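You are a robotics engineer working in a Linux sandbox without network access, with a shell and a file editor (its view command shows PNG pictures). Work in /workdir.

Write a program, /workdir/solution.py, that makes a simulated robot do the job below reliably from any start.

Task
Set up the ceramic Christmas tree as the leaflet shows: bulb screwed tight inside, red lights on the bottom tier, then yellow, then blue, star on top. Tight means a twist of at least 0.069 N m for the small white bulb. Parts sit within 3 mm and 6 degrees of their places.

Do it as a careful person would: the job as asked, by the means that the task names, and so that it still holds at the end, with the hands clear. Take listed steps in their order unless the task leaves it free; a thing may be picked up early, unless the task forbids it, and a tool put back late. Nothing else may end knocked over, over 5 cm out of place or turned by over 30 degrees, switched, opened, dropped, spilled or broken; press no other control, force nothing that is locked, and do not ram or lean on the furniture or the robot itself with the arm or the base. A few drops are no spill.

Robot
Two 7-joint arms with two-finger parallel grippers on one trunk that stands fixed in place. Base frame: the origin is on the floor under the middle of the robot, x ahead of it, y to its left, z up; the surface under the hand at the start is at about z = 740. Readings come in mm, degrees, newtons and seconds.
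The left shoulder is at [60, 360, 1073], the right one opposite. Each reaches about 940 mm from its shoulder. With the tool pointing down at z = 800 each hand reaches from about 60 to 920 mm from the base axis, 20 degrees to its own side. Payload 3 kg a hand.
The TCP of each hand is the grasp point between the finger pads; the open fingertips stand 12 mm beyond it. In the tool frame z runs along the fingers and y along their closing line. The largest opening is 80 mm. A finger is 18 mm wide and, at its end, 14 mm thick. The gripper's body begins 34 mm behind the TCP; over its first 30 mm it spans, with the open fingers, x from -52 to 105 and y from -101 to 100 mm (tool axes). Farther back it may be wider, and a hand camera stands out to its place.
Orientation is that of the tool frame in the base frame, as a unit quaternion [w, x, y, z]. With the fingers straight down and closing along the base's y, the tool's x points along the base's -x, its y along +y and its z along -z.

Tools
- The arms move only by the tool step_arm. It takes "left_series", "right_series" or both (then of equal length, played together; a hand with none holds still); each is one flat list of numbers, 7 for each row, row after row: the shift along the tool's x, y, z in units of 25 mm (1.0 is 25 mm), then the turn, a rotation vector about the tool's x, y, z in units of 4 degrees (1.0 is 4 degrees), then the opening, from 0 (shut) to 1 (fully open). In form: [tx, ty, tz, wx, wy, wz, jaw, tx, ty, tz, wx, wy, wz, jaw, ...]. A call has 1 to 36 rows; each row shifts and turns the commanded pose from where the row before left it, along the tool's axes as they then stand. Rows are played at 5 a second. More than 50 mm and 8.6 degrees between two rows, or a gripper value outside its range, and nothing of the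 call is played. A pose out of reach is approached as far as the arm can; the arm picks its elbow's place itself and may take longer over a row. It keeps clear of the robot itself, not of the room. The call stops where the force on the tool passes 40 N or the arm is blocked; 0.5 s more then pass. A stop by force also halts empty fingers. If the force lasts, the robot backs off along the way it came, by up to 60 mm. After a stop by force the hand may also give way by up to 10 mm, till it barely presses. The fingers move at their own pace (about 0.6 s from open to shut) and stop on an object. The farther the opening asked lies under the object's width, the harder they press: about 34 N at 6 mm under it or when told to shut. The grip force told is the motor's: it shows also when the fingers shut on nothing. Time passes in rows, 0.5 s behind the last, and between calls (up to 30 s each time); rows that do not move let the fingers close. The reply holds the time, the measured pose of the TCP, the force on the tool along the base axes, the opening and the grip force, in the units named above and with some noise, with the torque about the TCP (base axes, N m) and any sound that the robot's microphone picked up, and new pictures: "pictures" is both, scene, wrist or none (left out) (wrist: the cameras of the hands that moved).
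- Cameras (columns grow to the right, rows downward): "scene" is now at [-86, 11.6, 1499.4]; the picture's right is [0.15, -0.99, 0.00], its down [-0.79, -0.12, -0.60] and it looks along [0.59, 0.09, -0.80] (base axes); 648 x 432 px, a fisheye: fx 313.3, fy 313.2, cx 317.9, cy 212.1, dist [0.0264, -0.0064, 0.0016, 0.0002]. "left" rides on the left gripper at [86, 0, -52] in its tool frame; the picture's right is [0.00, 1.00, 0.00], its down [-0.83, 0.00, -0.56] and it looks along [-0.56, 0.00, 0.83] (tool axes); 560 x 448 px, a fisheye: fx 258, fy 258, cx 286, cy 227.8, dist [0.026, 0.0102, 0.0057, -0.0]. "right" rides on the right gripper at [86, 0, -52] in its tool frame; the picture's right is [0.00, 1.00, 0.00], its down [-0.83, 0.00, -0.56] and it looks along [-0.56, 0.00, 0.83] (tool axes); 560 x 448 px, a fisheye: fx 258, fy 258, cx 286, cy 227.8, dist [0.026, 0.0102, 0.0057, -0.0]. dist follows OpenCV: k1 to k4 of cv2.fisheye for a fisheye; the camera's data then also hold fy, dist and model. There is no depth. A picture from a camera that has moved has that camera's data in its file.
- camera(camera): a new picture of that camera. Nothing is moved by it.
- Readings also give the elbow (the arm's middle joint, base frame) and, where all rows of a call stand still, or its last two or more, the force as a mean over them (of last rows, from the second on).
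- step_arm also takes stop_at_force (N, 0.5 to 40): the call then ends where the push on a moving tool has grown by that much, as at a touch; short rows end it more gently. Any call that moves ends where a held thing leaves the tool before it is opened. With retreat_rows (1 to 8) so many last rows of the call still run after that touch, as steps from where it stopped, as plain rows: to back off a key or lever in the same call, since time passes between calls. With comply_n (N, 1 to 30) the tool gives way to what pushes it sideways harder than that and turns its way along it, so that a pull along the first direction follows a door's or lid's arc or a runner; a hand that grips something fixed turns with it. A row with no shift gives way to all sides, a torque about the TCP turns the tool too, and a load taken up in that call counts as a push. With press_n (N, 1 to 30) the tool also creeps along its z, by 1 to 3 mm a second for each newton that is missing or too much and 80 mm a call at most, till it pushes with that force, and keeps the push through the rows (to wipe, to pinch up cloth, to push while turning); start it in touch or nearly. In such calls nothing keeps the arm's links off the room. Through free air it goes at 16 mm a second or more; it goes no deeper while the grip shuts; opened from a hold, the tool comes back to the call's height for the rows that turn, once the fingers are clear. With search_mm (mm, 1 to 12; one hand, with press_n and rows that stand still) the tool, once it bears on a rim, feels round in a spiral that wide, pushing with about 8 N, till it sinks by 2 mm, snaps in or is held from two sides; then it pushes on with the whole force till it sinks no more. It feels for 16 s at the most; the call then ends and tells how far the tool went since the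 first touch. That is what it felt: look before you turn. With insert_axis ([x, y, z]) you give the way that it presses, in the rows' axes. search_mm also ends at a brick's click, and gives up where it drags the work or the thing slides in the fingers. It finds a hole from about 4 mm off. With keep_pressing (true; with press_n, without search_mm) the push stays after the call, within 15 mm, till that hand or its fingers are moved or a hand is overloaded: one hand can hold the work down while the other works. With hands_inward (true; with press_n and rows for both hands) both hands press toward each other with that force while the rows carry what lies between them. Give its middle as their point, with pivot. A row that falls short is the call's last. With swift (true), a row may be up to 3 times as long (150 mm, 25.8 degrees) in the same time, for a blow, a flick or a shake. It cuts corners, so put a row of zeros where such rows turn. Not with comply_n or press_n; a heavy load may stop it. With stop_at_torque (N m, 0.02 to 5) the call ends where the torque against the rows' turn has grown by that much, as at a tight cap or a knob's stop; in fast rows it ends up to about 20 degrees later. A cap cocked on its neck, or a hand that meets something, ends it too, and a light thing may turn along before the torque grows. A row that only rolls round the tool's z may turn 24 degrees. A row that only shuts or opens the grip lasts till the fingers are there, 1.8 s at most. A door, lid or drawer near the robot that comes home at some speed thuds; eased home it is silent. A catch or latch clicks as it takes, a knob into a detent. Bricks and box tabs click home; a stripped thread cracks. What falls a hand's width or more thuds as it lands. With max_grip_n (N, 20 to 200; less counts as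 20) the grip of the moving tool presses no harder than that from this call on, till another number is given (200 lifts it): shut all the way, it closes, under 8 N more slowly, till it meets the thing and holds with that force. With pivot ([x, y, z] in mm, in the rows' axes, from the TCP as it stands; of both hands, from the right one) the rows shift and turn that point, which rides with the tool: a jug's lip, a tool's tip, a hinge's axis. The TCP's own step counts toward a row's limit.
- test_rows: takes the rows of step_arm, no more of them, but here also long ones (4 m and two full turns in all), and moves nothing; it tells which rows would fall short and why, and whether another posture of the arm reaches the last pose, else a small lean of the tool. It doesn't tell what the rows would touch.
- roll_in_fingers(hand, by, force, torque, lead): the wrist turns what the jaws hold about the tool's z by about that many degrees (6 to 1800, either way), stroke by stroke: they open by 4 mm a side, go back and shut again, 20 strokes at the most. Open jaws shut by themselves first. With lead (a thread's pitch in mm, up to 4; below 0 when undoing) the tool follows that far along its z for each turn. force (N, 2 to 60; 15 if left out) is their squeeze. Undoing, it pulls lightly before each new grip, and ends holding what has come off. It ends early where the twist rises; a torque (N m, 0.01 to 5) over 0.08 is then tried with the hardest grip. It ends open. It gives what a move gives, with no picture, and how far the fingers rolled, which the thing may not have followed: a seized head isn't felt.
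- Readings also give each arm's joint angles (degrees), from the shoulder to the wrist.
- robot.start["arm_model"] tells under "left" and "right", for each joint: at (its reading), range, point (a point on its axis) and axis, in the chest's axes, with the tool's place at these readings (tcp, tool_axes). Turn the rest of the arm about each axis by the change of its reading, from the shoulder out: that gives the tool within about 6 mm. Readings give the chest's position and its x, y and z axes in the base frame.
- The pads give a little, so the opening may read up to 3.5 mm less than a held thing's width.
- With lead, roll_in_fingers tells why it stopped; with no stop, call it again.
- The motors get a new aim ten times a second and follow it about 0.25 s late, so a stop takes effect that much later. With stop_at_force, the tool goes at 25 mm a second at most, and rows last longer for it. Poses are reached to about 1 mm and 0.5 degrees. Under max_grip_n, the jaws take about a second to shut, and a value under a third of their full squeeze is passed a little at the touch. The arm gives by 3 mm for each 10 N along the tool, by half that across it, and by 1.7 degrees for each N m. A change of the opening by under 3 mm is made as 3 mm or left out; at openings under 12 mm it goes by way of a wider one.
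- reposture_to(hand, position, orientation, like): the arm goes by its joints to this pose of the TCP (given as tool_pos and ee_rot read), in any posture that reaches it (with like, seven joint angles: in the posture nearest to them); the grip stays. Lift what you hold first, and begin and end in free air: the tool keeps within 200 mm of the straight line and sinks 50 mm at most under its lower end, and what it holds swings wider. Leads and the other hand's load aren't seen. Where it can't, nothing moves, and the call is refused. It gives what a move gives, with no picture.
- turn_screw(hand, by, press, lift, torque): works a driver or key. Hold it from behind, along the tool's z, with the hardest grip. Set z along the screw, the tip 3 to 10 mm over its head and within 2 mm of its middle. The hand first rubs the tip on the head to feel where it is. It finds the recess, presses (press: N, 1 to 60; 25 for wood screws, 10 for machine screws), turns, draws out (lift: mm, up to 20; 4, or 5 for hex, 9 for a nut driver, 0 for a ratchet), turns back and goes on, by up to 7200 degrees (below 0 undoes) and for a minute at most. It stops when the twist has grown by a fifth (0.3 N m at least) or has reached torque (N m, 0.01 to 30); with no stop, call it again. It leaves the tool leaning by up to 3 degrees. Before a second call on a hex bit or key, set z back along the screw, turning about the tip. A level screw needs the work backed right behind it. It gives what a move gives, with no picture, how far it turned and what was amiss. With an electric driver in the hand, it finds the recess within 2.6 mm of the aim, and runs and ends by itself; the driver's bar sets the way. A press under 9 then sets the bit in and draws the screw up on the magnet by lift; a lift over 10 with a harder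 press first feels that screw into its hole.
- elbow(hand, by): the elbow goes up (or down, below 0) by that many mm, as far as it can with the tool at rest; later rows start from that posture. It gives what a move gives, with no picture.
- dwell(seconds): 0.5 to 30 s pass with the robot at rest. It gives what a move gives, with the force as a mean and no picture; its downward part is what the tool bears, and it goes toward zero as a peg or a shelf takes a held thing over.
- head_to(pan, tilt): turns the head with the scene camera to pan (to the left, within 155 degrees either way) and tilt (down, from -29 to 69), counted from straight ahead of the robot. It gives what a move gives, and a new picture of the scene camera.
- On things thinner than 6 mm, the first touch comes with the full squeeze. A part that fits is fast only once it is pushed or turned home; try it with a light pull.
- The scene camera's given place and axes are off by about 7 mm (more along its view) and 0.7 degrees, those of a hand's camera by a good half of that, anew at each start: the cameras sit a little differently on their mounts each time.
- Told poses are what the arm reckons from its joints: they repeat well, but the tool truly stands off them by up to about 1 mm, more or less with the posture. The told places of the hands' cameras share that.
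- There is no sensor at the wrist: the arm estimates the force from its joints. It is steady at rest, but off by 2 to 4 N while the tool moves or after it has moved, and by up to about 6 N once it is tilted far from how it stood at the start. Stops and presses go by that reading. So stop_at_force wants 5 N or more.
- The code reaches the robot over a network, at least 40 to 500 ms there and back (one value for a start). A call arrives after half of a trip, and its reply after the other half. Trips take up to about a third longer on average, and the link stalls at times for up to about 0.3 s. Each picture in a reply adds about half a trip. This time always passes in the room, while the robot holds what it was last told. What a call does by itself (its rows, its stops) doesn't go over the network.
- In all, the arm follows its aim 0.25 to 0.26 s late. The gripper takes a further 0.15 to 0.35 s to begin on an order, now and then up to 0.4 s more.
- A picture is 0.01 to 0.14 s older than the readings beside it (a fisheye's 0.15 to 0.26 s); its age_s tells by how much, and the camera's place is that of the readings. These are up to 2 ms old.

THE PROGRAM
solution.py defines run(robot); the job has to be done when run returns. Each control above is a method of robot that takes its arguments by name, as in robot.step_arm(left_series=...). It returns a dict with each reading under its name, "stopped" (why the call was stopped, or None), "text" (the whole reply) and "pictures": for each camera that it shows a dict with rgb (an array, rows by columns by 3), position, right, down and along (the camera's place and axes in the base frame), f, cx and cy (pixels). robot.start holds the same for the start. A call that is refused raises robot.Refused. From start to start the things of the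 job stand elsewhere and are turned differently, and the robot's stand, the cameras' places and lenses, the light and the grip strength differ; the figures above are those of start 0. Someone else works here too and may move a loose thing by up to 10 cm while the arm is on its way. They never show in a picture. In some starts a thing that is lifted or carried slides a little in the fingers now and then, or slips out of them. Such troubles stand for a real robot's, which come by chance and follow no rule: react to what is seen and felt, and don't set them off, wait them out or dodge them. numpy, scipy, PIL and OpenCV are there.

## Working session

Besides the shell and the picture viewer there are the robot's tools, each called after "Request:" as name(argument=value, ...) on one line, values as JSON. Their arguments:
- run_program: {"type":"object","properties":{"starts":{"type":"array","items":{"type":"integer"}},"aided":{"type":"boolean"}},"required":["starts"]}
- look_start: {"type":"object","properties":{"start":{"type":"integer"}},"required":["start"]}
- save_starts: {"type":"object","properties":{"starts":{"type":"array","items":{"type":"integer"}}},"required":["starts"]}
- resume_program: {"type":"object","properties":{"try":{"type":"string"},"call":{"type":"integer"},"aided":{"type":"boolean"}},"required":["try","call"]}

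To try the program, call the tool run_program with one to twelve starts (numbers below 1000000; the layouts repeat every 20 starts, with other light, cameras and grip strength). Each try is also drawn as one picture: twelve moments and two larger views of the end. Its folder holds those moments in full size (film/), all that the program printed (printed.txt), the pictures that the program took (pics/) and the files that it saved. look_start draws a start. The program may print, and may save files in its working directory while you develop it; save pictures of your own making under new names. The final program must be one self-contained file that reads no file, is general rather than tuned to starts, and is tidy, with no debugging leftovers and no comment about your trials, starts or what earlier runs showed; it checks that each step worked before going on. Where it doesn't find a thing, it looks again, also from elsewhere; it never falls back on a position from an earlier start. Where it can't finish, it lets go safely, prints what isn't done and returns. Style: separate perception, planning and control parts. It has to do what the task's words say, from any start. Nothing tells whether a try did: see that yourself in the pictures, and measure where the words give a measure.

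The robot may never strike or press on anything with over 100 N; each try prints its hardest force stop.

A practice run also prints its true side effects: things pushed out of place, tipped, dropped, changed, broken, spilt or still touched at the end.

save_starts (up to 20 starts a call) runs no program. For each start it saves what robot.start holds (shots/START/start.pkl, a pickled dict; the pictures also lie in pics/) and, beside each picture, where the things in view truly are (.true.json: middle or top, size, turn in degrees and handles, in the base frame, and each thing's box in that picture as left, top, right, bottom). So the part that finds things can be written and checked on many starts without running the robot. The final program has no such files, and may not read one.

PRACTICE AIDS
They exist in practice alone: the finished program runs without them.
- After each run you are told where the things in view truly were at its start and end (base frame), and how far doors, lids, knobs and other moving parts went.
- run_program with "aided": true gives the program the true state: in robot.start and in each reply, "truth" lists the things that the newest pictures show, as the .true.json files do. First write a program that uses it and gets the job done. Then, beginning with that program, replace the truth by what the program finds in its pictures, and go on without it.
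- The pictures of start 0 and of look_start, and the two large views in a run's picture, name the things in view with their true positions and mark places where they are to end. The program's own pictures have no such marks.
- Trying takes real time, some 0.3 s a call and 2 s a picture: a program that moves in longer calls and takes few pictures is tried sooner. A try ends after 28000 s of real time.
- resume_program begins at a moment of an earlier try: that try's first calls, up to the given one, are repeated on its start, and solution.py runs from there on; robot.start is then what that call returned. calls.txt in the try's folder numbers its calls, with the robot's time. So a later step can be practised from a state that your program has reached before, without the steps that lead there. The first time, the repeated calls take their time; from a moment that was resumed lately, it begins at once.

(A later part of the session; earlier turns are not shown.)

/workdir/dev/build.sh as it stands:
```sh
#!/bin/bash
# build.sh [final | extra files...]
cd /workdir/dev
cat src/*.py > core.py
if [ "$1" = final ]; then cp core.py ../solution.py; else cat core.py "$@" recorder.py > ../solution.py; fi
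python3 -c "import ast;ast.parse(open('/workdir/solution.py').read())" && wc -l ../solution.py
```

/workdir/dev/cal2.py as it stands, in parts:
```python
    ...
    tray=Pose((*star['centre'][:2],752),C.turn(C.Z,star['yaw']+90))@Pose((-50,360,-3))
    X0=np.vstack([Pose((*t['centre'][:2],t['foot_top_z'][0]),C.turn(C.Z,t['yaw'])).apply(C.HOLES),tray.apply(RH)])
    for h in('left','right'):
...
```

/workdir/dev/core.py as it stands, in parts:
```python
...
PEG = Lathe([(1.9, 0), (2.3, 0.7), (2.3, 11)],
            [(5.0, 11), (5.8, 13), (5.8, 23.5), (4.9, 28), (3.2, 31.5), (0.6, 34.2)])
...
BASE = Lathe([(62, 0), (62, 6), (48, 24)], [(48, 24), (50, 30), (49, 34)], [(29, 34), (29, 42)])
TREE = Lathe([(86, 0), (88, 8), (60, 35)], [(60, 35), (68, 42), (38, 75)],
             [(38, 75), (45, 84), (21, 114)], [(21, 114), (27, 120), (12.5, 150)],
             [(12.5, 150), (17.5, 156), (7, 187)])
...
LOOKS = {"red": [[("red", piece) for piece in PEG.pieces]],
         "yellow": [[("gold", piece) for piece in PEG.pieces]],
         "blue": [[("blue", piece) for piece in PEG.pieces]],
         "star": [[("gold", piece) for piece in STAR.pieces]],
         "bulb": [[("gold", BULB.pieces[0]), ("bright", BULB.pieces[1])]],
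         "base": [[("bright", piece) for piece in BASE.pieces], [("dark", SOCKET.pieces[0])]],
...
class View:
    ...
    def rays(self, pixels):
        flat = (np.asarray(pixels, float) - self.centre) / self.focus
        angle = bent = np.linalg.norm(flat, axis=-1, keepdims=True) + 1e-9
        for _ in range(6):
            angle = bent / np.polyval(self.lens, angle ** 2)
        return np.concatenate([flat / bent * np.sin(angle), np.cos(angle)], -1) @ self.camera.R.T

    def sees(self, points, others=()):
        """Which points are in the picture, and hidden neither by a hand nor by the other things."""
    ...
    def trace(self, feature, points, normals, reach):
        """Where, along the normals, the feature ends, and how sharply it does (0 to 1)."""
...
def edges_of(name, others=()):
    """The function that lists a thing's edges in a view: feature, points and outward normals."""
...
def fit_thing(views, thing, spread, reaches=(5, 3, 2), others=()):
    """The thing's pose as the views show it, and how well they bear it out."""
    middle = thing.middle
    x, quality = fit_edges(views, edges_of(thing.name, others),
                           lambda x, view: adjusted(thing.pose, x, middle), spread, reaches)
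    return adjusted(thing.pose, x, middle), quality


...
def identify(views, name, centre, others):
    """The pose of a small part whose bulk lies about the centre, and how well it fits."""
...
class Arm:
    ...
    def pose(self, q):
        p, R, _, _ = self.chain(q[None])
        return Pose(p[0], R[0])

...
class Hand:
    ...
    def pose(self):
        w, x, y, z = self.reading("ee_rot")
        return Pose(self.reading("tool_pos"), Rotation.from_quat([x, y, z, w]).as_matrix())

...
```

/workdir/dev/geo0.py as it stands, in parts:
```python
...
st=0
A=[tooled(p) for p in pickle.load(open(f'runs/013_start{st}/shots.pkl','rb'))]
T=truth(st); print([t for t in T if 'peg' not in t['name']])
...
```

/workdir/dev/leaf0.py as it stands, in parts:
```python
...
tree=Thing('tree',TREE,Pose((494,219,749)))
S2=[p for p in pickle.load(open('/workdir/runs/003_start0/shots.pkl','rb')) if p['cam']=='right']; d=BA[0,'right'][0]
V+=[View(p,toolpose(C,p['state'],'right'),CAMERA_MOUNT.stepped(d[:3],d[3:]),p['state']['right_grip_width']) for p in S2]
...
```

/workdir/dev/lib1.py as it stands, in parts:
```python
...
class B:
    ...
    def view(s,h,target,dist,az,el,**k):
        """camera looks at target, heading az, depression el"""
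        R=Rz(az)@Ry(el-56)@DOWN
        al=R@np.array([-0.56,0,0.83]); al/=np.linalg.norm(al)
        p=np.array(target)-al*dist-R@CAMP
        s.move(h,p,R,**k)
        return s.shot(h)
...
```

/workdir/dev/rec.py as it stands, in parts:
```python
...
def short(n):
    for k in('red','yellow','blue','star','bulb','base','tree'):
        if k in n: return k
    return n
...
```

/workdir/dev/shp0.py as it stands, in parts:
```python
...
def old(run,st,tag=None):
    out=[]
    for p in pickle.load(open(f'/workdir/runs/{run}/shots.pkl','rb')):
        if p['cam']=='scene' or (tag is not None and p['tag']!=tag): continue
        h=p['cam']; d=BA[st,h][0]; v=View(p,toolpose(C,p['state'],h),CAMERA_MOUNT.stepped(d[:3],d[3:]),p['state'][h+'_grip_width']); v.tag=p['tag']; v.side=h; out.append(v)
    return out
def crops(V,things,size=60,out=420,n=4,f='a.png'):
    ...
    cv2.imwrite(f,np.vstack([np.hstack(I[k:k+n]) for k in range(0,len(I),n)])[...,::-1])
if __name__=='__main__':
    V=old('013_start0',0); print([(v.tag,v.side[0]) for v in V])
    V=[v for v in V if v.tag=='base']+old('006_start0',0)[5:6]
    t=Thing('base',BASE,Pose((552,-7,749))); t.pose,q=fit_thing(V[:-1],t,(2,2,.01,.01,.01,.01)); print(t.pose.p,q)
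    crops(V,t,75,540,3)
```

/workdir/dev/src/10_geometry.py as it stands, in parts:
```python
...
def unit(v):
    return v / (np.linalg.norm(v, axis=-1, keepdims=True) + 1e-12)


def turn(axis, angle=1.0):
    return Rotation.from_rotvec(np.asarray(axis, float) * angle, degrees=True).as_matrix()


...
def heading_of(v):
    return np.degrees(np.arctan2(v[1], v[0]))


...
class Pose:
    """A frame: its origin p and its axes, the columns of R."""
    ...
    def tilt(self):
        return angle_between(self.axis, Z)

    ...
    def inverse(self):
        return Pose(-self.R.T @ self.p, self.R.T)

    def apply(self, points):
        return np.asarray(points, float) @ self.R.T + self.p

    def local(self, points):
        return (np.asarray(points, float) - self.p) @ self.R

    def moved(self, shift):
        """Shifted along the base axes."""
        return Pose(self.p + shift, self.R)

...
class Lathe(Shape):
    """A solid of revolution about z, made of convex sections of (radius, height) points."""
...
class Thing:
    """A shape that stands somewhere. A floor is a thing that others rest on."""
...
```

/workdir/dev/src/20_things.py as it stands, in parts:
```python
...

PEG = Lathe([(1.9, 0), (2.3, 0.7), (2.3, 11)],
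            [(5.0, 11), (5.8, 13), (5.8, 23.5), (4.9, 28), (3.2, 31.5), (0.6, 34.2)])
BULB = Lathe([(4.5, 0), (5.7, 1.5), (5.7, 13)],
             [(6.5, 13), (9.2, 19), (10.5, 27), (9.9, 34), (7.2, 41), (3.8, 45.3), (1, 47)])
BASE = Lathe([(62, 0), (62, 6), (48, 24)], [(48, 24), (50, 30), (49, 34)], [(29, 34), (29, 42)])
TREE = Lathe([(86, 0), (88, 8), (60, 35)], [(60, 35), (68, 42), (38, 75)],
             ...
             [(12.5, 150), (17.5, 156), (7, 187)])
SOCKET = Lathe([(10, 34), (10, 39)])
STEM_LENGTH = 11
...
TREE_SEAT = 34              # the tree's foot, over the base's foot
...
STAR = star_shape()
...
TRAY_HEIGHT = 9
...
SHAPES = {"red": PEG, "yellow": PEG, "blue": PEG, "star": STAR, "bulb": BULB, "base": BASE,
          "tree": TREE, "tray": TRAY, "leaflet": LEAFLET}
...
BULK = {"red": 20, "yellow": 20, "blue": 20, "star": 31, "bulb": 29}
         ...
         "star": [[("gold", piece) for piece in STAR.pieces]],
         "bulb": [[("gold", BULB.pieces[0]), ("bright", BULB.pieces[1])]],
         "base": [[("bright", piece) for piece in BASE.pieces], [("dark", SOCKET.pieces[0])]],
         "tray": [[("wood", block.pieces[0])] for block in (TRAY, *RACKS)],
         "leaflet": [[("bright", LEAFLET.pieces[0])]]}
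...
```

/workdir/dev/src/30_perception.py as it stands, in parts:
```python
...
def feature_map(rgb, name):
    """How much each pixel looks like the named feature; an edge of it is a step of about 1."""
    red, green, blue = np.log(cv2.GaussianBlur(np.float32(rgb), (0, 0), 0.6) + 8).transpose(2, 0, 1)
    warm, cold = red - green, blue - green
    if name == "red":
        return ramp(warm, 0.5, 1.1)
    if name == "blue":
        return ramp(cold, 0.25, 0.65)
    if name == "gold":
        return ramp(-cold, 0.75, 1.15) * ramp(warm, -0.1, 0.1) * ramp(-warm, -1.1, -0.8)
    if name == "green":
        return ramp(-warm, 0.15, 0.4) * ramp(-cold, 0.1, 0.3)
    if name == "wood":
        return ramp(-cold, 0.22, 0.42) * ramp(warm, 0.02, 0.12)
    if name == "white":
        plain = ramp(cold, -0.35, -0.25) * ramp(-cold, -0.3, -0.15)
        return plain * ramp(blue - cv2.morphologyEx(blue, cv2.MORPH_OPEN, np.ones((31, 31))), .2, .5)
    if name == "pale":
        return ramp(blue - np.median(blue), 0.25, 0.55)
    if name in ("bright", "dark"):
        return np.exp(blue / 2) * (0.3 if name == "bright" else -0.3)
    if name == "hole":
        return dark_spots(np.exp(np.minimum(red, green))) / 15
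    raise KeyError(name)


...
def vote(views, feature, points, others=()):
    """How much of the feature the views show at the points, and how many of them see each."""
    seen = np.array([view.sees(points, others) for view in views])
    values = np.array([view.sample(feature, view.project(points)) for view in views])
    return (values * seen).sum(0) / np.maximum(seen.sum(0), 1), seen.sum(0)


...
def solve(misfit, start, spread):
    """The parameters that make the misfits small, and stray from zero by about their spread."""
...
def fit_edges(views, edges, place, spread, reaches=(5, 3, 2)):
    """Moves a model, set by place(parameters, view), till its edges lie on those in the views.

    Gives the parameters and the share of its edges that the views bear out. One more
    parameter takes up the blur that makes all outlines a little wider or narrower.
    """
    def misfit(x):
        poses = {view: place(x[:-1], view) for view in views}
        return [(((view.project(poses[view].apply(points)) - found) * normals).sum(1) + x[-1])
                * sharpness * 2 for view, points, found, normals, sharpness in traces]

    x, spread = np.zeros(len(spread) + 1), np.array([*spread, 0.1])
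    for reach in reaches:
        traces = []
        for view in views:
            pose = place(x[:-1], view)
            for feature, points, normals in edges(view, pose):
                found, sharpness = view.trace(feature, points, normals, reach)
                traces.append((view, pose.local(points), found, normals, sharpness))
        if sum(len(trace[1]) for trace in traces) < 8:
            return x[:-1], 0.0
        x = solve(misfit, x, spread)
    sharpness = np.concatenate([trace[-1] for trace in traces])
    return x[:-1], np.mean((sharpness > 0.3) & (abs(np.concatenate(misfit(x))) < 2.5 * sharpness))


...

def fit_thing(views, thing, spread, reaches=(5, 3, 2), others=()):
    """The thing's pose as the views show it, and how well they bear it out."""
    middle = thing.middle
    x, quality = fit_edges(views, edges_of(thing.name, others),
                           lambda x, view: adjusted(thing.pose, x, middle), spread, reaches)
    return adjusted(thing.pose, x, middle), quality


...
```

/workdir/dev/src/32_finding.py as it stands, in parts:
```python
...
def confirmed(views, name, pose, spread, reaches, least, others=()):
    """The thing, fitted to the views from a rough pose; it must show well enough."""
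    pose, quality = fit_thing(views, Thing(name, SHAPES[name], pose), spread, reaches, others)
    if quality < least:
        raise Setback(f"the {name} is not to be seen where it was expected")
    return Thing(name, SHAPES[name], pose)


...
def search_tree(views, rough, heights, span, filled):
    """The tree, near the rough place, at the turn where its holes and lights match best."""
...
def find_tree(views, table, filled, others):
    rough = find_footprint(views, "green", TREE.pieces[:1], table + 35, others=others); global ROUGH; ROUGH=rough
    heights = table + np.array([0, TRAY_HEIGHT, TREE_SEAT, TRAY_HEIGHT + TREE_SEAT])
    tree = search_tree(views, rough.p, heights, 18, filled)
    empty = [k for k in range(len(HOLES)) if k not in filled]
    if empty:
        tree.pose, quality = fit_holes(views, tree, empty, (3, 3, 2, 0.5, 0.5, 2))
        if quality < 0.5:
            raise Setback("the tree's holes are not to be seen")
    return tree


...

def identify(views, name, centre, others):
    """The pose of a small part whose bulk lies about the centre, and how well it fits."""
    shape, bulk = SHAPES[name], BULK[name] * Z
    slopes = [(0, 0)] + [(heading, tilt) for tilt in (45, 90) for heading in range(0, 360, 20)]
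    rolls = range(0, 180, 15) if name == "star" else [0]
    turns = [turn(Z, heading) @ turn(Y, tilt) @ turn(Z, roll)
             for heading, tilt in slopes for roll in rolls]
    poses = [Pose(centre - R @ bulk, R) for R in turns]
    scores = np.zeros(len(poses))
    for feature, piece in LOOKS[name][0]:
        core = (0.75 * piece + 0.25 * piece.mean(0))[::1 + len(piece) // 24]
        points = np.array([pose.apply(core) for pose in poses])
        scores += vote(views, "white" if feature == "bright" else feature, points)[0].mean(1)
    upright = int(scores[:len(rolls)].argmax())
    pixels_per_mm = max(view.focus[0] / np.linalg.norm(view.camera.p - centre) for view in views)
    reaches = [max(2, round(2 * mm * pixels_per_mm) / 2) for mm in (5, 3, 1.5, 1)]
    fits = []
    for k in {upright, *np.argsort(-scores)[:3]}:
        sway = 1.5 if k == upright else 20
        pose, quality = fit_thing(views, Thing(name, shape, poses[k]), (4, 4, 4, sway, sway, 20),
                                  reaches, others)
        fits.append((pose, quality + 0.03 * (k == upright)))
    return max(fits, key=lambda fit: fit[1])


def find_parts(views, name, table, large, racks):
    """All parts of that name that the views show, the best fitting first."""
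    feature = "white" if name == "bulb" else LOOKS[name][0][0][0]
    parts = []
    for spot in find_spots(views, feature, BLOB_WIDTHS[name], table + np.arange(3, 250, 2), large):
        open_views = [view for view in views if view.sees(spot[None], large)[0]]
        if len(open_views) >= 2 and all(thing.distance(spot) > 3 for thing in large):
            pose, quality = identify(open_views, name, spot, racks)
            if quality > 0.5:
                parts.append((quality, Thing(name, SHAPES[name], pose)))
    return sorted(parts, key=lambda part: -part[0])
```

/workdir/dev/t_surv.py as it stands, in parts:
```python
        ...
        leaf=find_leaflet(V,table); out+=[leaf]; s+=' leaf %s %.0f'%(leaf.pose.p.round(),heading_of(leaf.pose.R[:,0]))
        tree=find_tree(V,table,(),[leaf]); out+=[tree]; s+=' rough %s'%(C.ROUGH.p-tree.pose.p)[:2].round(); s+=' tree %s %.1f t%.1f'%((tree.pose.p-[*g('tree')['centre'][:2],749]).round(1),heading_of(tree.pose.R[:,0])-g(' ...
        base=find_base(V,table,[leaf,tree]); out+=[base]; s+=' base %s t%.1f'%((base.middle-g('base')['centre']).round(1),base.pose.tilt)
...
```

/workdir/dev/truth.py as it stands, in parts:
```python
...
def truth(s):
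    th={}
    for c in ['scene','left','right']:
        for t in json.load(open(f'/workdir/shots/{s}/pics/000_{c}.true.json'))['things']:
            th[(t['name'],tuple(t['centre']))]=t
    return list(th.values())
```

View /workdir/dev/a.png

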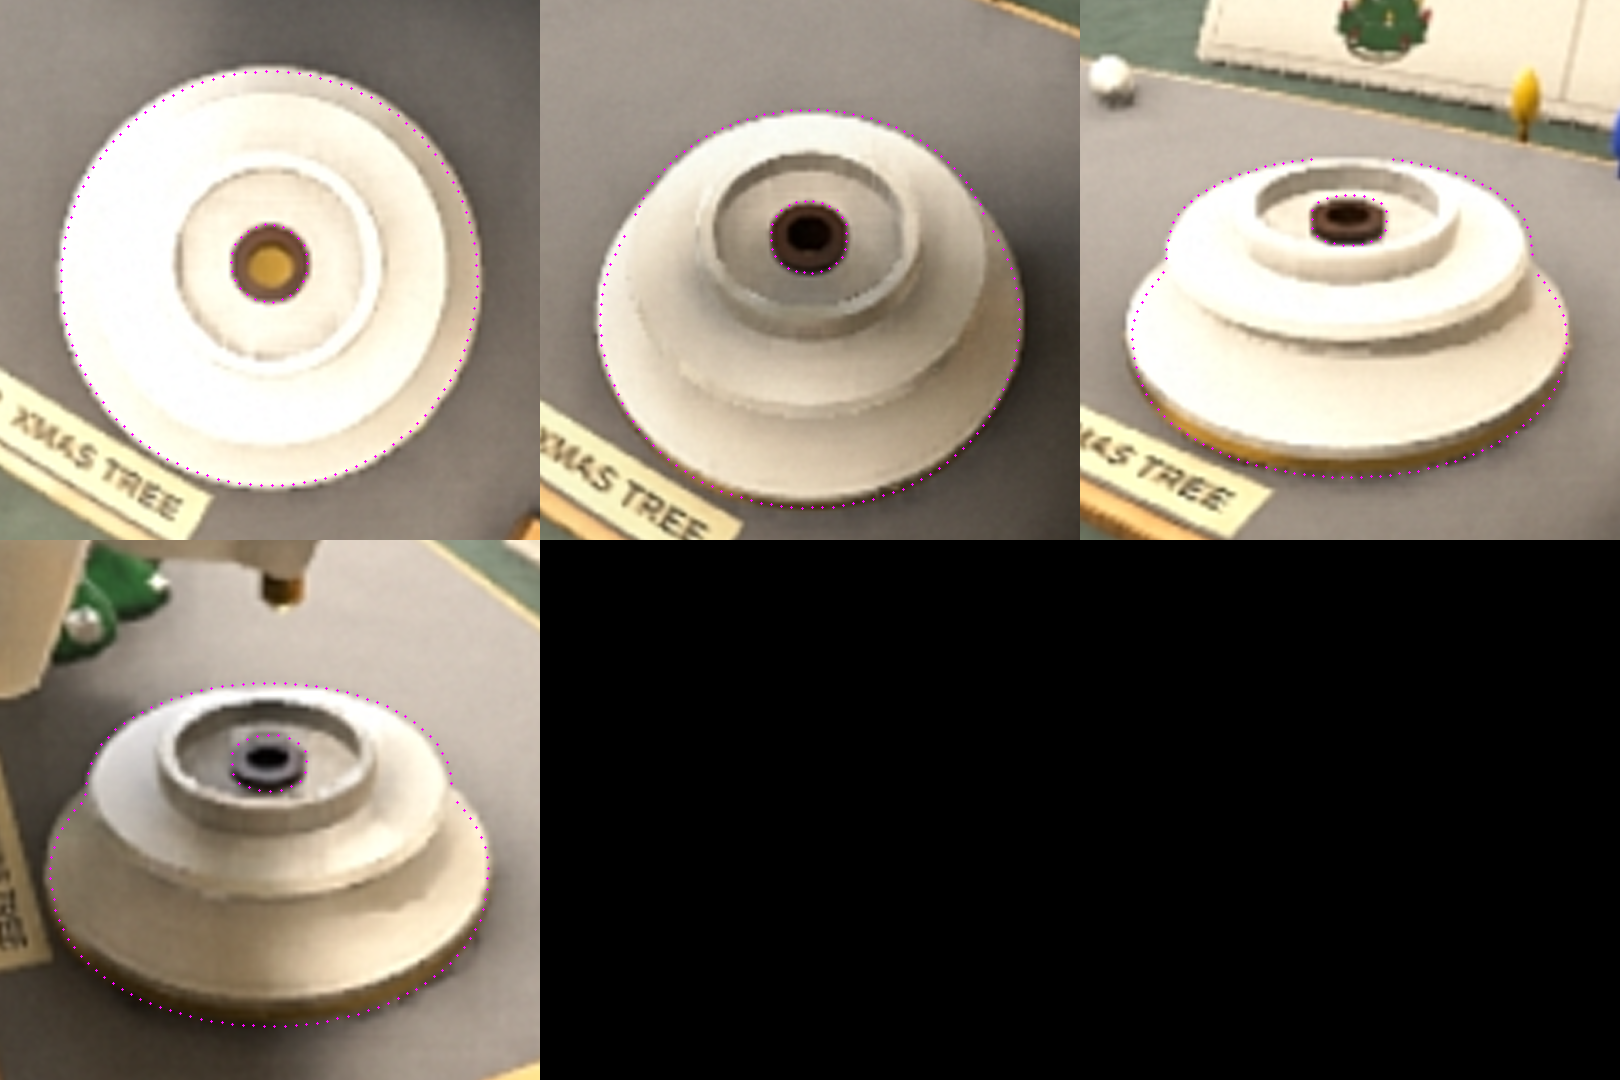

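```bash
cd /workdir/dev; cat > shp1.py <<'E'
from shp0 import *
from scipy.optimize import least_squares
def sdf(poly,q):  # convex section given as (r,z) list; signed dist (outside only approx: max of halfplanes)
    P=np.array([(-50,poly[0][1]),*poly,(-50,poly[-1][1])],float); d=np.roll(P,-1,0)-P; n=unit(np.c_[d[:,1],-d[:,0]])
    t=np.clip(((q[...,None,:]-P)*d).sum(-1)/((d*d).sum(1)+1e-9),0,1); dist=np.linalg.norm(q[...,None,:]-P-t[...,None]*d,axis=-1).min(-1)
    return np.where(((q[...,None,:]-P)*n).sum(-1).max(-1)>0,dist,-dist)
def calib(name,data,groups,make,p0,sd,spread,reach=(4,3,2)):
    """groups(p) -> LOOKS-like with sections"""
    p=np.array(p0,float)
    for r in reach:
        G=groups(p); C.LOOKS[name]=[[(f,Lathe(s).pieces[0]) for f,s in g] for g in G]; obs=[]; Q=[]
        for V,t,oth in data:
            t.pose,q=fit_thing(V,t,spread(t),(r+1,r),oth); Q.append(q)
            for v in V:
                for k,(f,P,n) in enumerate(edges_of(name,oth)(v,t.pose)):
                    u,sh=v.trace(f,P,n,r); ok=sh>0.4
                    if not ok.any(): continue
                    ray=v.rays(u[ok]); rng=np.linalg.norm(P[ok]-v.camera.p,axis=1)
                    L=t.pose.local(v.camera.p+ray[:,None]*(rng[:,None]+np.linspace(-1,1,21)*make)[...,None])
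                    obs.append((k,np.stack([np.hypot(L[...,0],L[...,1]),L[...,2]],-1),258/rng))
        ob={k:(np.vstack([o[1] for o in obs if o[0]==k]),np.concatenate([o[2] for o in obs if o[0]==k])) for k in {o[0] for o in obs}}
        def res(p):
            S=[s for g in groups(p) for f,s in g]
            return np.concatenate([sdf(S[k],q).min(1)*w for k,(q,w) in ob.items()]+[(p-p0)/sd*3])
        R=least_squares(res,p,loss='soft_l1',f_scale=.5,max_nfev=8); p=R.x; print(name,p.round(2),'med %.2f'%np.median(abs(R.fun)),'q %.2f'%np.mean(Q),flush=True)
    return p
if __name__=='__main__':
    data=[]
    for st in (0,14,17):
        T=truth(st); b=[t for t in T if short(t['name'])=='base'][0]; tr=[t for t in T if short(t['name'])=='tree'][0]
        V=old(f'013_start{st}',st); V=[v for v in V if v.tag=='base' or np.linalg.norm(v.camera.p-b['centre'])<330 and v.tag!='jaw']
        data.append((V,Thing('base',BASE,Pose((*b['centre'][:2],749))),[Thing('tree',TREE,Pose((*tr['centre'][:2],749)))])); print(len(V))
    g=lambda p:[[('bright',[(p[0],p[1]),(p[2],p[3]),(p[4],24)]),('bright',[(p[5],p[6]),(p[7],34)]),('bright',[(29,34),(29,42)])],[('dark',[(p[8],34),(p[8],p[9])])]]
    calib('base',data,g,8,[62,6,61,10,46,50,30,49,10,39],2,lambda t:(2,2,.1,.01,.01,.01),(4,3,2,2))
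    print([d[1].pose.p.round(1) for d in data])
    # pegs & bulb from close views
    data=[];db=[]
    for st in (0,6,14,17):
        T=truth(st); V0=old(f'013_start{st}',st)+(old('003_start0',0)+old('008_start0',0)[:5] if st==0 else [])
        for t in T:
            n=short(t['name']); c=np.array(t['centre'])
            V=[v for v in V0 if np.linalg.norm(v.camera.p-c)<230 and v.sees(c[None])[0] and v.tag!='jaw']
            if n=='red' and t['tilt']==0 and len(V)>1: data.append((V,Thing('red',PEG,Pose((*c[:2],t['foot_top_z'][0]))),[]))
    print(len(data),sum(len(d[0]) for d in data))
    g=lambda p:[[('red',[(p[0],0),(p[1],0.7),(p[1],11)]),('red',[(p[2],p[3]),(p[4],13),(p[5],19),(p[6],23.5),(p[7],28),(p[8],31.5),(0.6,p[9])])]]
    calib('red',data,g,3,[1.9,2.3,5,11,5.8,5.8,5.6,4.7,3,34],1,lambda t:(2,2,.3,.01,.01,.01))
E
python3 shp1.py
```

```text
7
13
9
base [62.15  6.83 62.44  9.3  45.55 49.08 33.69 49.41 10.12 37.43] med 0.16 q 0.81
base [61.53  7.16 62.84  8.83 45.92 49.6  33.71 49.46 10.13 37.54] med 0.13 q 0.90
base [63.26 10.94 63.23  8.35 55.63 50.97 33.71 50.52 10.02 38.43] med 0.06 q 0.94
base [63.18 10.86 63.25  8.21 55.69 49.97 33.71 52.47 10.05 38.59] med 0.05 q 0.88
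[array([552.5,  -6.6, 747.2]), array([580.8, -14.8, 747.1]), array([505.7, -13.5, 747.4])]
12 50
red [ 3.29  1.27  5.64 11.12  4.2   6.09  5.62  4.56  2.52 34.01] med 0.04 q 0.91
red [ 2.8   1.27  6.27 11.1   4.24  6.26  5.5   4.45  2.55 33.88] med 0.05 q 0.80
red [ 2.9   1.36  6.64 11.06  4.39  6.34  5.37  4.35  2.39 33.58] med 0.04 q 0.83
```

```bash
cd /workdir/dev; python3 - <<'E'
s=open('shp1.py').read()
s=s.replace("P=np.array([(-50,poly[0][1]),*poly,(-50,poly[-1][1])],float);","P=np.array([(-50,poly[0][1]),*poly,(-50,poly[-1][1])],float); P=P[ConvexHull(P).vertices];")
s=s.replace("from scipy.optimize import least_squares","from scipy.optimize import least_squares\nfrom scipy.spatial import ConvexHull")
s=s.replace("(2,2,.1,.01,.01,.01)","(2,2,.001,.001,.001,.01)").replace("(2,2,.3,.01,.01,.01)","(2,2,.01,.01,.01,.01)")
s=s.replace("[(p[0],p[1]),(p[2],p[3]),(p[4],24)]","[(p[0],p[1]),(p[2],p[3]),(46,24)]").replace("[(p[5],p[6]),(p[7],34)]","[(p[5],p[6]),(p[7],p[4])]").replace("[62,6,61,10,46,50,30,49,10,39],2","[62,6,61,10,34,50,30,49,10,39],1")
open('shp1.py','w').write(s)
E
python3 shp1.py
```

```text
7
13
9
base [62.32  6.69 62.09 10.25 33.4  48.06 29.95 47.85 10.12 37.31] med 0.22 q 0.79
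base [62.39  6.65 62.27  9.42 33.18 46.09 30.05 48.41 10.15 37.28] med 0.17 q 0.98
base [62.23  6.63 62.48  8.97 33.29 45.16 30.5  48.45 10.15 37.28] med 0.16 q 0.98
base [62.18  6.59 62.51  8.88 33.34 45.16 30.6  48.42 10.15 37.3 ] med 0.16 q 0.98
[array([552.3,  -6.5, 749. ]), array([580.7, -14.7, 749. ]), array([505.6, -13.4, 749. ])]
12 50
red [ 1.24  1.02  4.66 11.48  3.89  5.49  5.42  4.34  2.42 33.41] med 0.42 q 0.88
red [ 0.88  1.38  4.62 11.38  4.42  5.47  5.43  4.34  2.56 33.11] med 0.39 q 0.91
red [ 0.38  1.37  4.58 11.38  4.79  5.48  5.43  4.35  2.58 32.99] med 0.38 q 0.94
```

```bash
cd /workdir/dev; python3 - <<'E'
s=open('src/20_things.py').read()
s=s.replace('''BASE = Lathe([(62, 0), (62, 6), (48, 24)], [(48, 24), (50, 30), (49, 34)], [(29, 34), (29, 42)])''','''BASE = Lathe([(62.3, 6.6), (62.4, 9), (46, 24)], [(44, 24), (48.4, 33.4)], [(29, 33), (29, 42)],
             [(62, 0), (62, 6.6)])''')
s=s.replace("SOCKET = Lathe([(10, 34), (10, 39)])","SOCKET = Lathe([(10.1, 34), (10.1, 37.5)])")
s=s.replace('''[("bright", piece) for piece in BASE.pieces]''','''[("bright", piece) for piece in BASE.pieces[:3]]''')
s=s.replace('''         "tray": [[''','''         "tree": [[("green", piece) for piece in TREE.pieces]],
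         "tray": [[''')
open('src/20_things.py','w').write(s)
E
./build.sh collect1.py; cat > shp2.py <<'E'
from shp0 import *
V=old('010_start0',0); V=[v for v in V if v.side=='right']
I=[];TT=[]
c=[t for t in truth(0) if short(t['name'])=='red']
p=min(c,key=lambda t:np.linalg.norm(t['centre']-V[3].tool.p)); print(p['centre'])
t=Thing('red',PEG,Pose((*p['centre'][:2],740))); t.pose,q=fit_thing(V[:3],t,(2,2,.3,.01,.01,.01)); print(t.pose.p,q)
I+=V[:2]; TT+=[t,t]
held=V[4].tool.inverse()@t.pose
for v in (V[4],V[8]):
    u=Thing('red',PEG,v.tool@held); u.pose,q=fit_thing([v],u,(1,1,1,2,2,.1)); print((v.tool.inverse()@u.pose).p.round(2),held.p.round(2),q); I.append(v); TT.append(u)
V=old('005_start0',0)+old('003_start0',0)+old('004_start0',0); c=np.array((675,197,759)); V=sorted([v for v in V if v.sees(c[None],[Thing('tree',TREE,Pose((494,219,749)))])[0] and np.linalg.norm(v.camera.p-c)>110],key=lambda v:np.linalg.norm(v.camera.p-c))[:6]
print([int(np.linalg.norm(v.camera.p-c)) for v in V])
pose,q=identify(V,'bulb',c+0.,[]); print(pose.p,pose.axis,q); I+=V[:2]; TT+=[Thing('bulb',BULB,pose)]*2
V=old('013_start0',0,'star'); pose,q=identify(V,'star',np.array((640,-330,783.)),[]); print(pose.p,pose.R.round(2),q); I+=V[:2]; TT+=[Thing('star',STAR,pose)]*2
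crops(I,TT,32,440,4)
E
python3 shp2.py
```

```text
1106 ../solution.py
[434.0, -302.0, 757.0]
[ 433.24552894 -303.09046726  740.70461793] 0.8829787234042553
[ 8.25 -0.61 23.15] [12.8  -0.69 19.63] 0.9180327868852459
[ 9.68 -0.69 22.41] [12.8  -0.69 19.63] 0.9344262295081968
[131, 168, 197, 312, 314, 315]
[690.40426887 203.03840045 741.08189686] [-0.63780291 -0.34754119  0.68733003] 0.4188034188034188
[ 640.06553517 -330.58788828  752.11458245] [[ 0.02 -1.   -0.  ]
 [ 1.    0.02  0.01]
 [-0.01 -0.    1.  ]] 0.6957534246575343
```

View /workdir/dev/a.png

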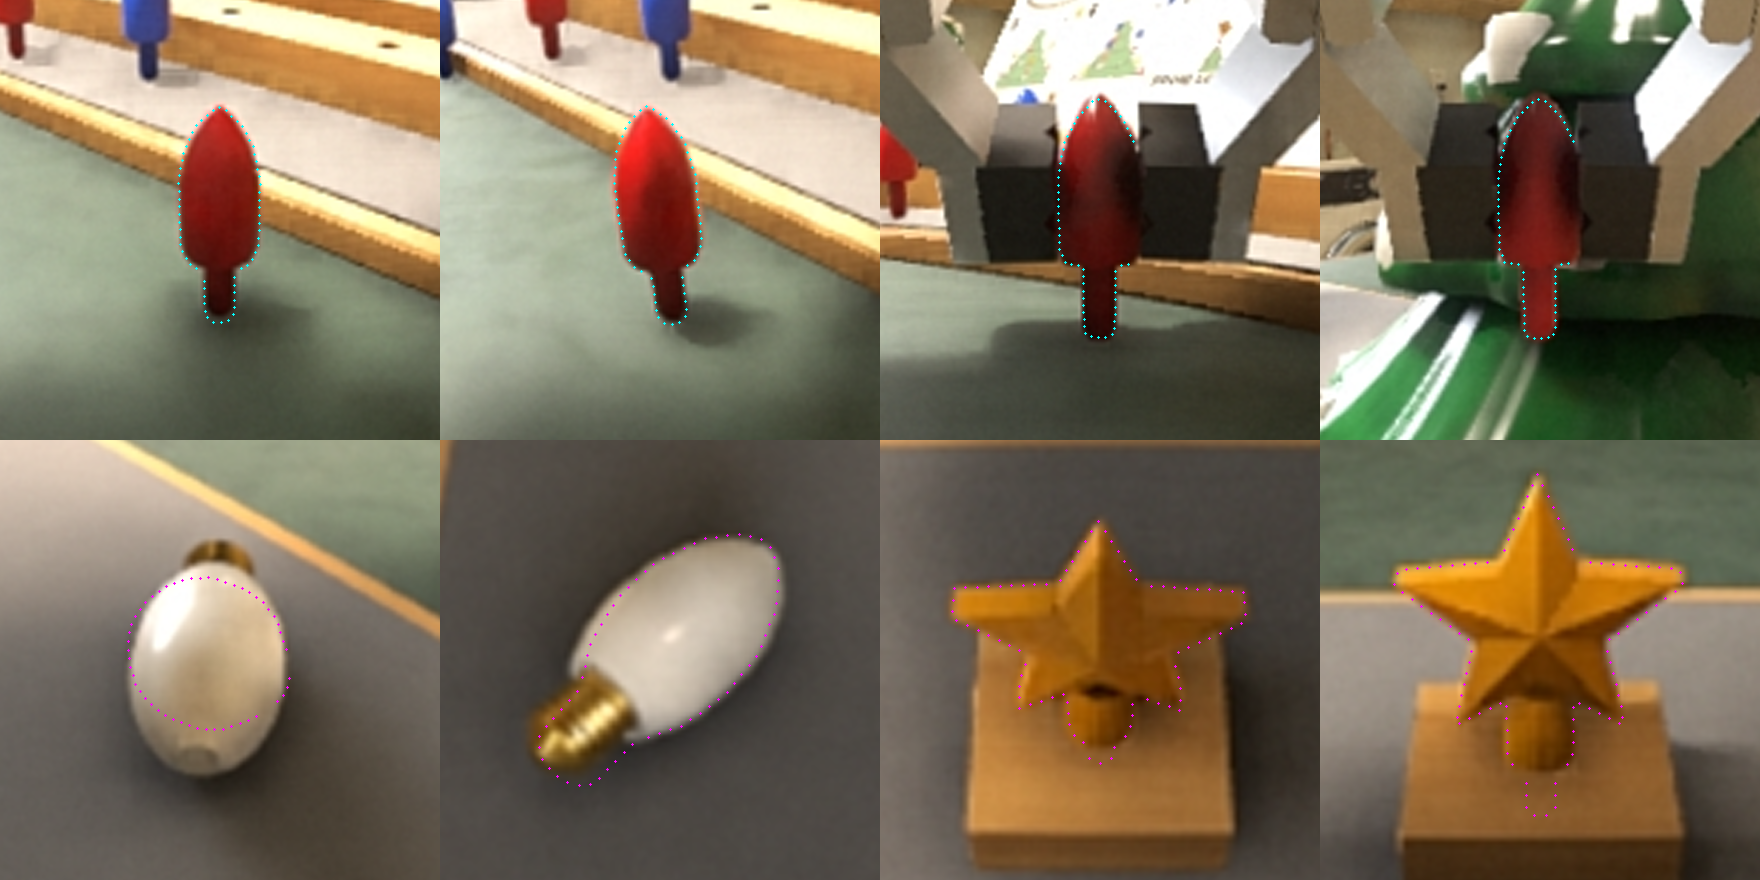

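```bash
cd /workdir/dev; python3 - <<'E'
s=open('src/20_things.py').read()
s=s.replace('''PEG = Lathe([(1.9, 0), (2.3, 0.7), (2.3, 11)],
            [(5.0, 11), (5.8, 13), (5.8, 23.5), (4.9, 28), (3.2, 31.5), (0.6, 34.2)])''','''PEG = Lathe([(1.7, 0), (2.3, 0.8), (2.3, 11)],
            [(4.8, 11), (5.7, 13), (5.8, 19), (5.6, 23.5), (4.5, 28), (2.7, 31.5), (0.5, 34)])''')
open('src/20_things.py','w').write(s)
s=open('src/30_perception.py').read()
s=s.replace("np.ones((31, 31))","np.ones((61, 61))")
s=s.replace('''        if sum(len(trace[1]) for trace in traces) < 8:
            return x[:-1], 0.0
        x = solve(misfit, x, spread)
''','''        count = sum(len(trace[1]) for trace in traces)
        if count < 8:
            return x[:-1], 0.0
        # Neighbouring points err together: an outline counts as a few measurements only.
        x = solve(misfit, x, spread * min(1, np.sqrt(4 * len(traces) / count)))
''').replace("np.array([*spread, 0.1])","np.array([*spread, 0.4])")
open('src/30_perception.py','w').write(s)
E
./build.sh collect1.py; cat > shp3.py <<'E'
from shp1 import *
data=[]
for st in (0,6,14,17):
    T=truth(st); V0=old(f'013_start{st}',st)+(old('005_start0',0)[:1]+old('003_start0',0)+old('004_start0',0) if st==0 else [])
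    g=lambda n:[t for t in T if short(t['name'])==n][0]; c=np.array(g('bulb')['centre'],float); tree=Thing('tree',TREE,Pose((*g('tree')['centre'][:2],749)))
    V=[v for v in V0 if np.linalg.norm(v.camera.p-c)<330 and v.sees(c[None],[tree])[0] and v.tag!='jaw']
    if len(V)<2: continue
    pose,q=identify(V,'bulb',c,[tree]); t=Thing('bulb',BULB,pose); print(st,len(V),(t.middle-c).round(1),pose.tilt.round(1),heading_of(pose.axis).round(),g('bulb')['yaw'],q); data.append((V,t,[tree]))
g=lambda p:[[('gold',[(p[0],0),(p[1],p[2]),(p[1],13)]),('bright',[(p[3],13),(p[4],19),(p[5],27),(p[6],34),(p[7],41),(p[8],45),(p[9],47)])]]
calib('bulb',data,g,4,[3,5.7,2.5,6.5,9.2,10.5,9.9,7.2,4.5,2.5],1,lambda t:(2,2,2,5,5,5))
V,t,_=data[0]; V.sort(key=lambda v:np.linalg.norm(v.camera.p-t.middle)); print(t.pose.tilt); crops(V[:4],t,32,440,4)
E
python3 shp3.py
```

```text
1108 ../solution.py
0 5 [ 0.1 -3.3 -3. ] 41.3 -157.0 1.0 0.495
14 4 [ 5.7  5.8 -0.2] 62.1 -127.0 132.0 0.7555555555555555
17 8 [-0.7 -1.1 -1.3] 78.8 -100.0 -8.0 0.7423728813559322
bulb [ 2.93  3.7   2.54  7.29  9.69 10.54 10.84  7.22  4.85  2.46] med 0.48 q 0.64
bulb [ 2.5   3.86  2.62  7.35  9.43 10.53 10.81  7.22  4.77  2.14] med 0.42 q 0.75
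bulb [ 0.73  3.93  2.59  7.33  9.36 10.51 10.8   7.27  4.73  2.32] med 0.42 q 0.74
46.96223542744584
```

View /workdir/dev/a.png

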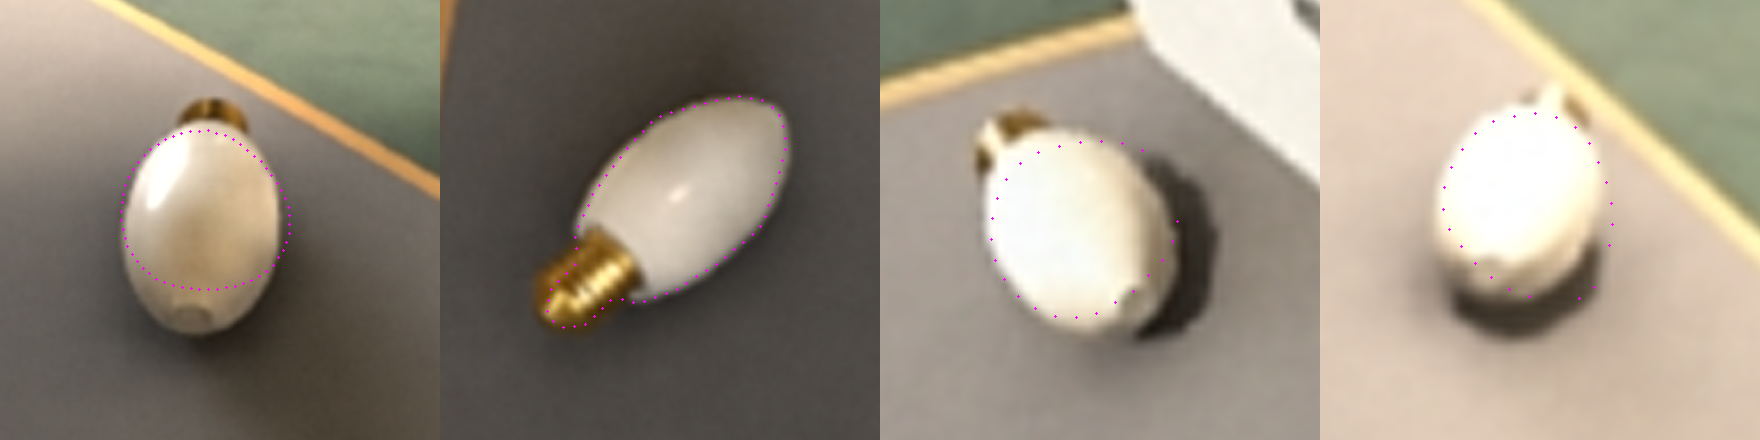

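```bash
cd /workdir/dev; python3 - <<'E'
s=open('src/32_finding.py').read()
a=s.index("def identify"); b=s.index("def find_parts")
s=s[:a]+'''def identify(views, name, centre, others):
    """The pose of a small part whose bulk lies about the centre, and how well it fits.

    It may stand, lie one way or the other, or, less likely, lean on something.
    """
    def likeliest(headings, tilt):
        turns = [turn(Z, heading) @ turn(Y, tilt) @ turn(Z, roll)
                 for heading in headings for roll in rolls]
        poses = [Pose(centre - BULK[name] * R[:, 2], R) for R in turns]
        scores = np.zeros(len(poses))
        for feature, piece in LOOKS[name][0]:
            core = (0.8 * piece + 0.2 * piece.mean(0))[::1 + len(piece) // 24]
            scores += vote(views, "white" if feature == "bright" else feature,
                           np.array([pose.apply(core) for pose in poses]))[0].mean(1)
        return poses[scores.argmax()]

    rolls = range(0, 180, 15) if name == "star" else [0]
    around = np.arange(0, 360, 15)
    lying = likeliest(around, 90)
    flipped = likeliest(heading_of(lying.axis) + np.arange(135, 226, 15), 90)
    reaches = reaches_for(views, centre, (5, 3, 1.5, 1))
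    fits = []
    for pose, sway, favour in ((likeliest([0], 0), 1.5, 0.03), (lying, 6, 0), (flipped, 6, 0),
                               (likeliest(around, 40), 20, -0.08)):
        pose, quality = fit_thing(views, Thing(name, SHAPES[name], pose), (4, 4, 4, sway, sway, 20),
                                  reaches, others)
        fits.append((pose, quality + favour))
    return max(fits, key=lambda fit: fit[1])


'''+s[b:]
s=s.replace('''    heights = table + np.array([0, TRAY_HEIGHT, TREE_SEAT, TRAY_HEIGHT + TREE_SEAT])
    tree = search_tree(views, rough.p, heights, 18, filled)''','''    rough = confirmed(views, "tree", rough.moved((table + 20) * Z), (15, 15, 20, 0.01, 0.01, 0.01),
                      (20, 14, 9, 5), 0.2).pose; ROUGH=rough
    heights = table + np.array([0, TRAY_HEIGHT, TREE_SEAT, TRAY_HEIGHT + TREE_SEAT])
    tree = search_tree(views, rough.p, heights[abs(heights - rough.p[2]) < 20], 9, filled)''')
s=s.replace('"wood"','"tan"')
open('src/32_finding.py','w').write(s)
s=open('src/30_perception.py').read()
s=s.replace('"wood"','"tan"')
s=s.replace('''def fit_thing(''','''def reaches_for(views, point, errors):
    """How many pixels to search, for errors of so many mm at the point."""
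    scale = max(view.focus[0] / np.linalg.norm(view.camera.p - point) for view in views)
    return [max(2, round(2 * error * scale) / 2) for error in errors]


def fit_thing(''')
open('src/30_perception.py','w').write(s)
s=open('src/20_things.py').read()
s=s.replace('"wood"','"tan"').replace('("gold", BULB.pieces[0])','("tan", BULB.pieces[0])')
open('src/20_things.py','w').write(s)
E
sed -i "s/\[:2\].round(); s+=' tree/.round(); s+=' tree/" t_surv.py; sed -i "s/\[\[('gold',/[[('tan',/" shp3.py; ./build.sh collect1.py; python3 shp3.py; python3 t_surv.py | cut -d' ' -f1,8-
```

```text
1121 ../solution.py
0 5 [-0.7 -1.8  1. ] 89.3 -133.0 1.0 0.7130044843049327
14 4 [0.3 0.1 1.4] 94.6 45.0 132.0 0.8968253968253969
17 8 [-0.8 -1.  -0.3] 85.2 -98.0 -8.0 0.9602649006622517
bulb [ 2.99  5.39  2.93  7.33  9.72 10.55 10.16  7.65  4.6   1.87] med 0.28 q 0.89
bulb [ 2.91  5.3   2.94  7.4   9.67 10.56 10.16  7.59  4.64  2.05] med 0.27 q 0.94
bulb [ 2.87  5.29  2.94  7.34  9.67 10.56 10.16  7.61  4.66  2.17] med 0.27 q 0.94
90.28061693944097
20 0.0 leaf [766.  -1. 741.] 2 rough [-1.  0. -0.] tree [-1.3  1.8 -0.2] -0.4 t0.1 base [ 0.1 -1.  -0.2] t0.4 5s
21 0.0 leaf [766. 189. 742.] -2 rough [-1.  1.  0.] tree [ 2.1  0.3 -0.2] -0.0 t0.1 base [-0.6  0.7  1.8] t0.5 5s
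22 leaf [855. 165. 741.] -2 rough [ 0.  2. -1.] tree [-3.   0.   0.6] -0.3 t0.4 base [-0.4 -0.7 -0.4] t0.3 6s
23 -0.5 leaf [751.  48. 740.] 3 rough [-1.  2. -0.] tree [-1.8 -0.7  0.3] -0.4 t0.2 base [ 0.4 -0.8 -0.6] t0.3 6s
26 0.6] 0.0 leaf [769. 101. 740.] 3 rough [0. 0. 2.] tree [-1.3  2.  -0.3] -0.0 t0.2 base [ 0.7 -0.8 -1.1] t7.9 6s
30 0.1 leaf [816.  61. 741.] 1 rough [-0.  0.  2.] tree [-2.4  0.6 -0.3] 0.1 t0.2 base [ 0.1 -0.7  0.1] t0.7 6s
31 ] -0.0 leaf [783.  90. 741.] 1 rough [-2. -0.  2.] tree [-1.4 -0.2 -0.7] 0.3 t0.1 base [ 0.  -0.7  0.1] t0.3 7s
32 leaf [822.  35. 741.] 1 rough [ 2.  2. -0.] tree [-4.3 -1.9  2.6] 0.0 t0.4 base [-0.9 -0.4  1.5] t0.2 6s
33 [750. -58. 741.] 2 rough [-1.  1.  4.] tree [ 3.1 -0.2 -0.1] -0.2 t0.0 base [-0.9  1.1  2.5] t0.4 6s
34 -0.4 leaf [771. -70. 741.] 3 rough [-0.  1.  1.] tree [-2.   0.9 -0.7] 0.2 t0.2 base [-0.5 -0.4 -0.5] t0.2 6s
36 leaf [835. 257. 740.] 0 rough [ 1.  2. -2.] tree [ 1.  -0.9  0.4] 0.5 t0.3 base [ 0.7 -0.8 -0.9] t0.2 6s
37 leaf [761. -36. 741.] 1 rough [-1.  1.  2.] tree [ 1.1  0.4 -0.8] 0.1 t0.1 base [0.1 0.2 0.5] t0.2 6s
```

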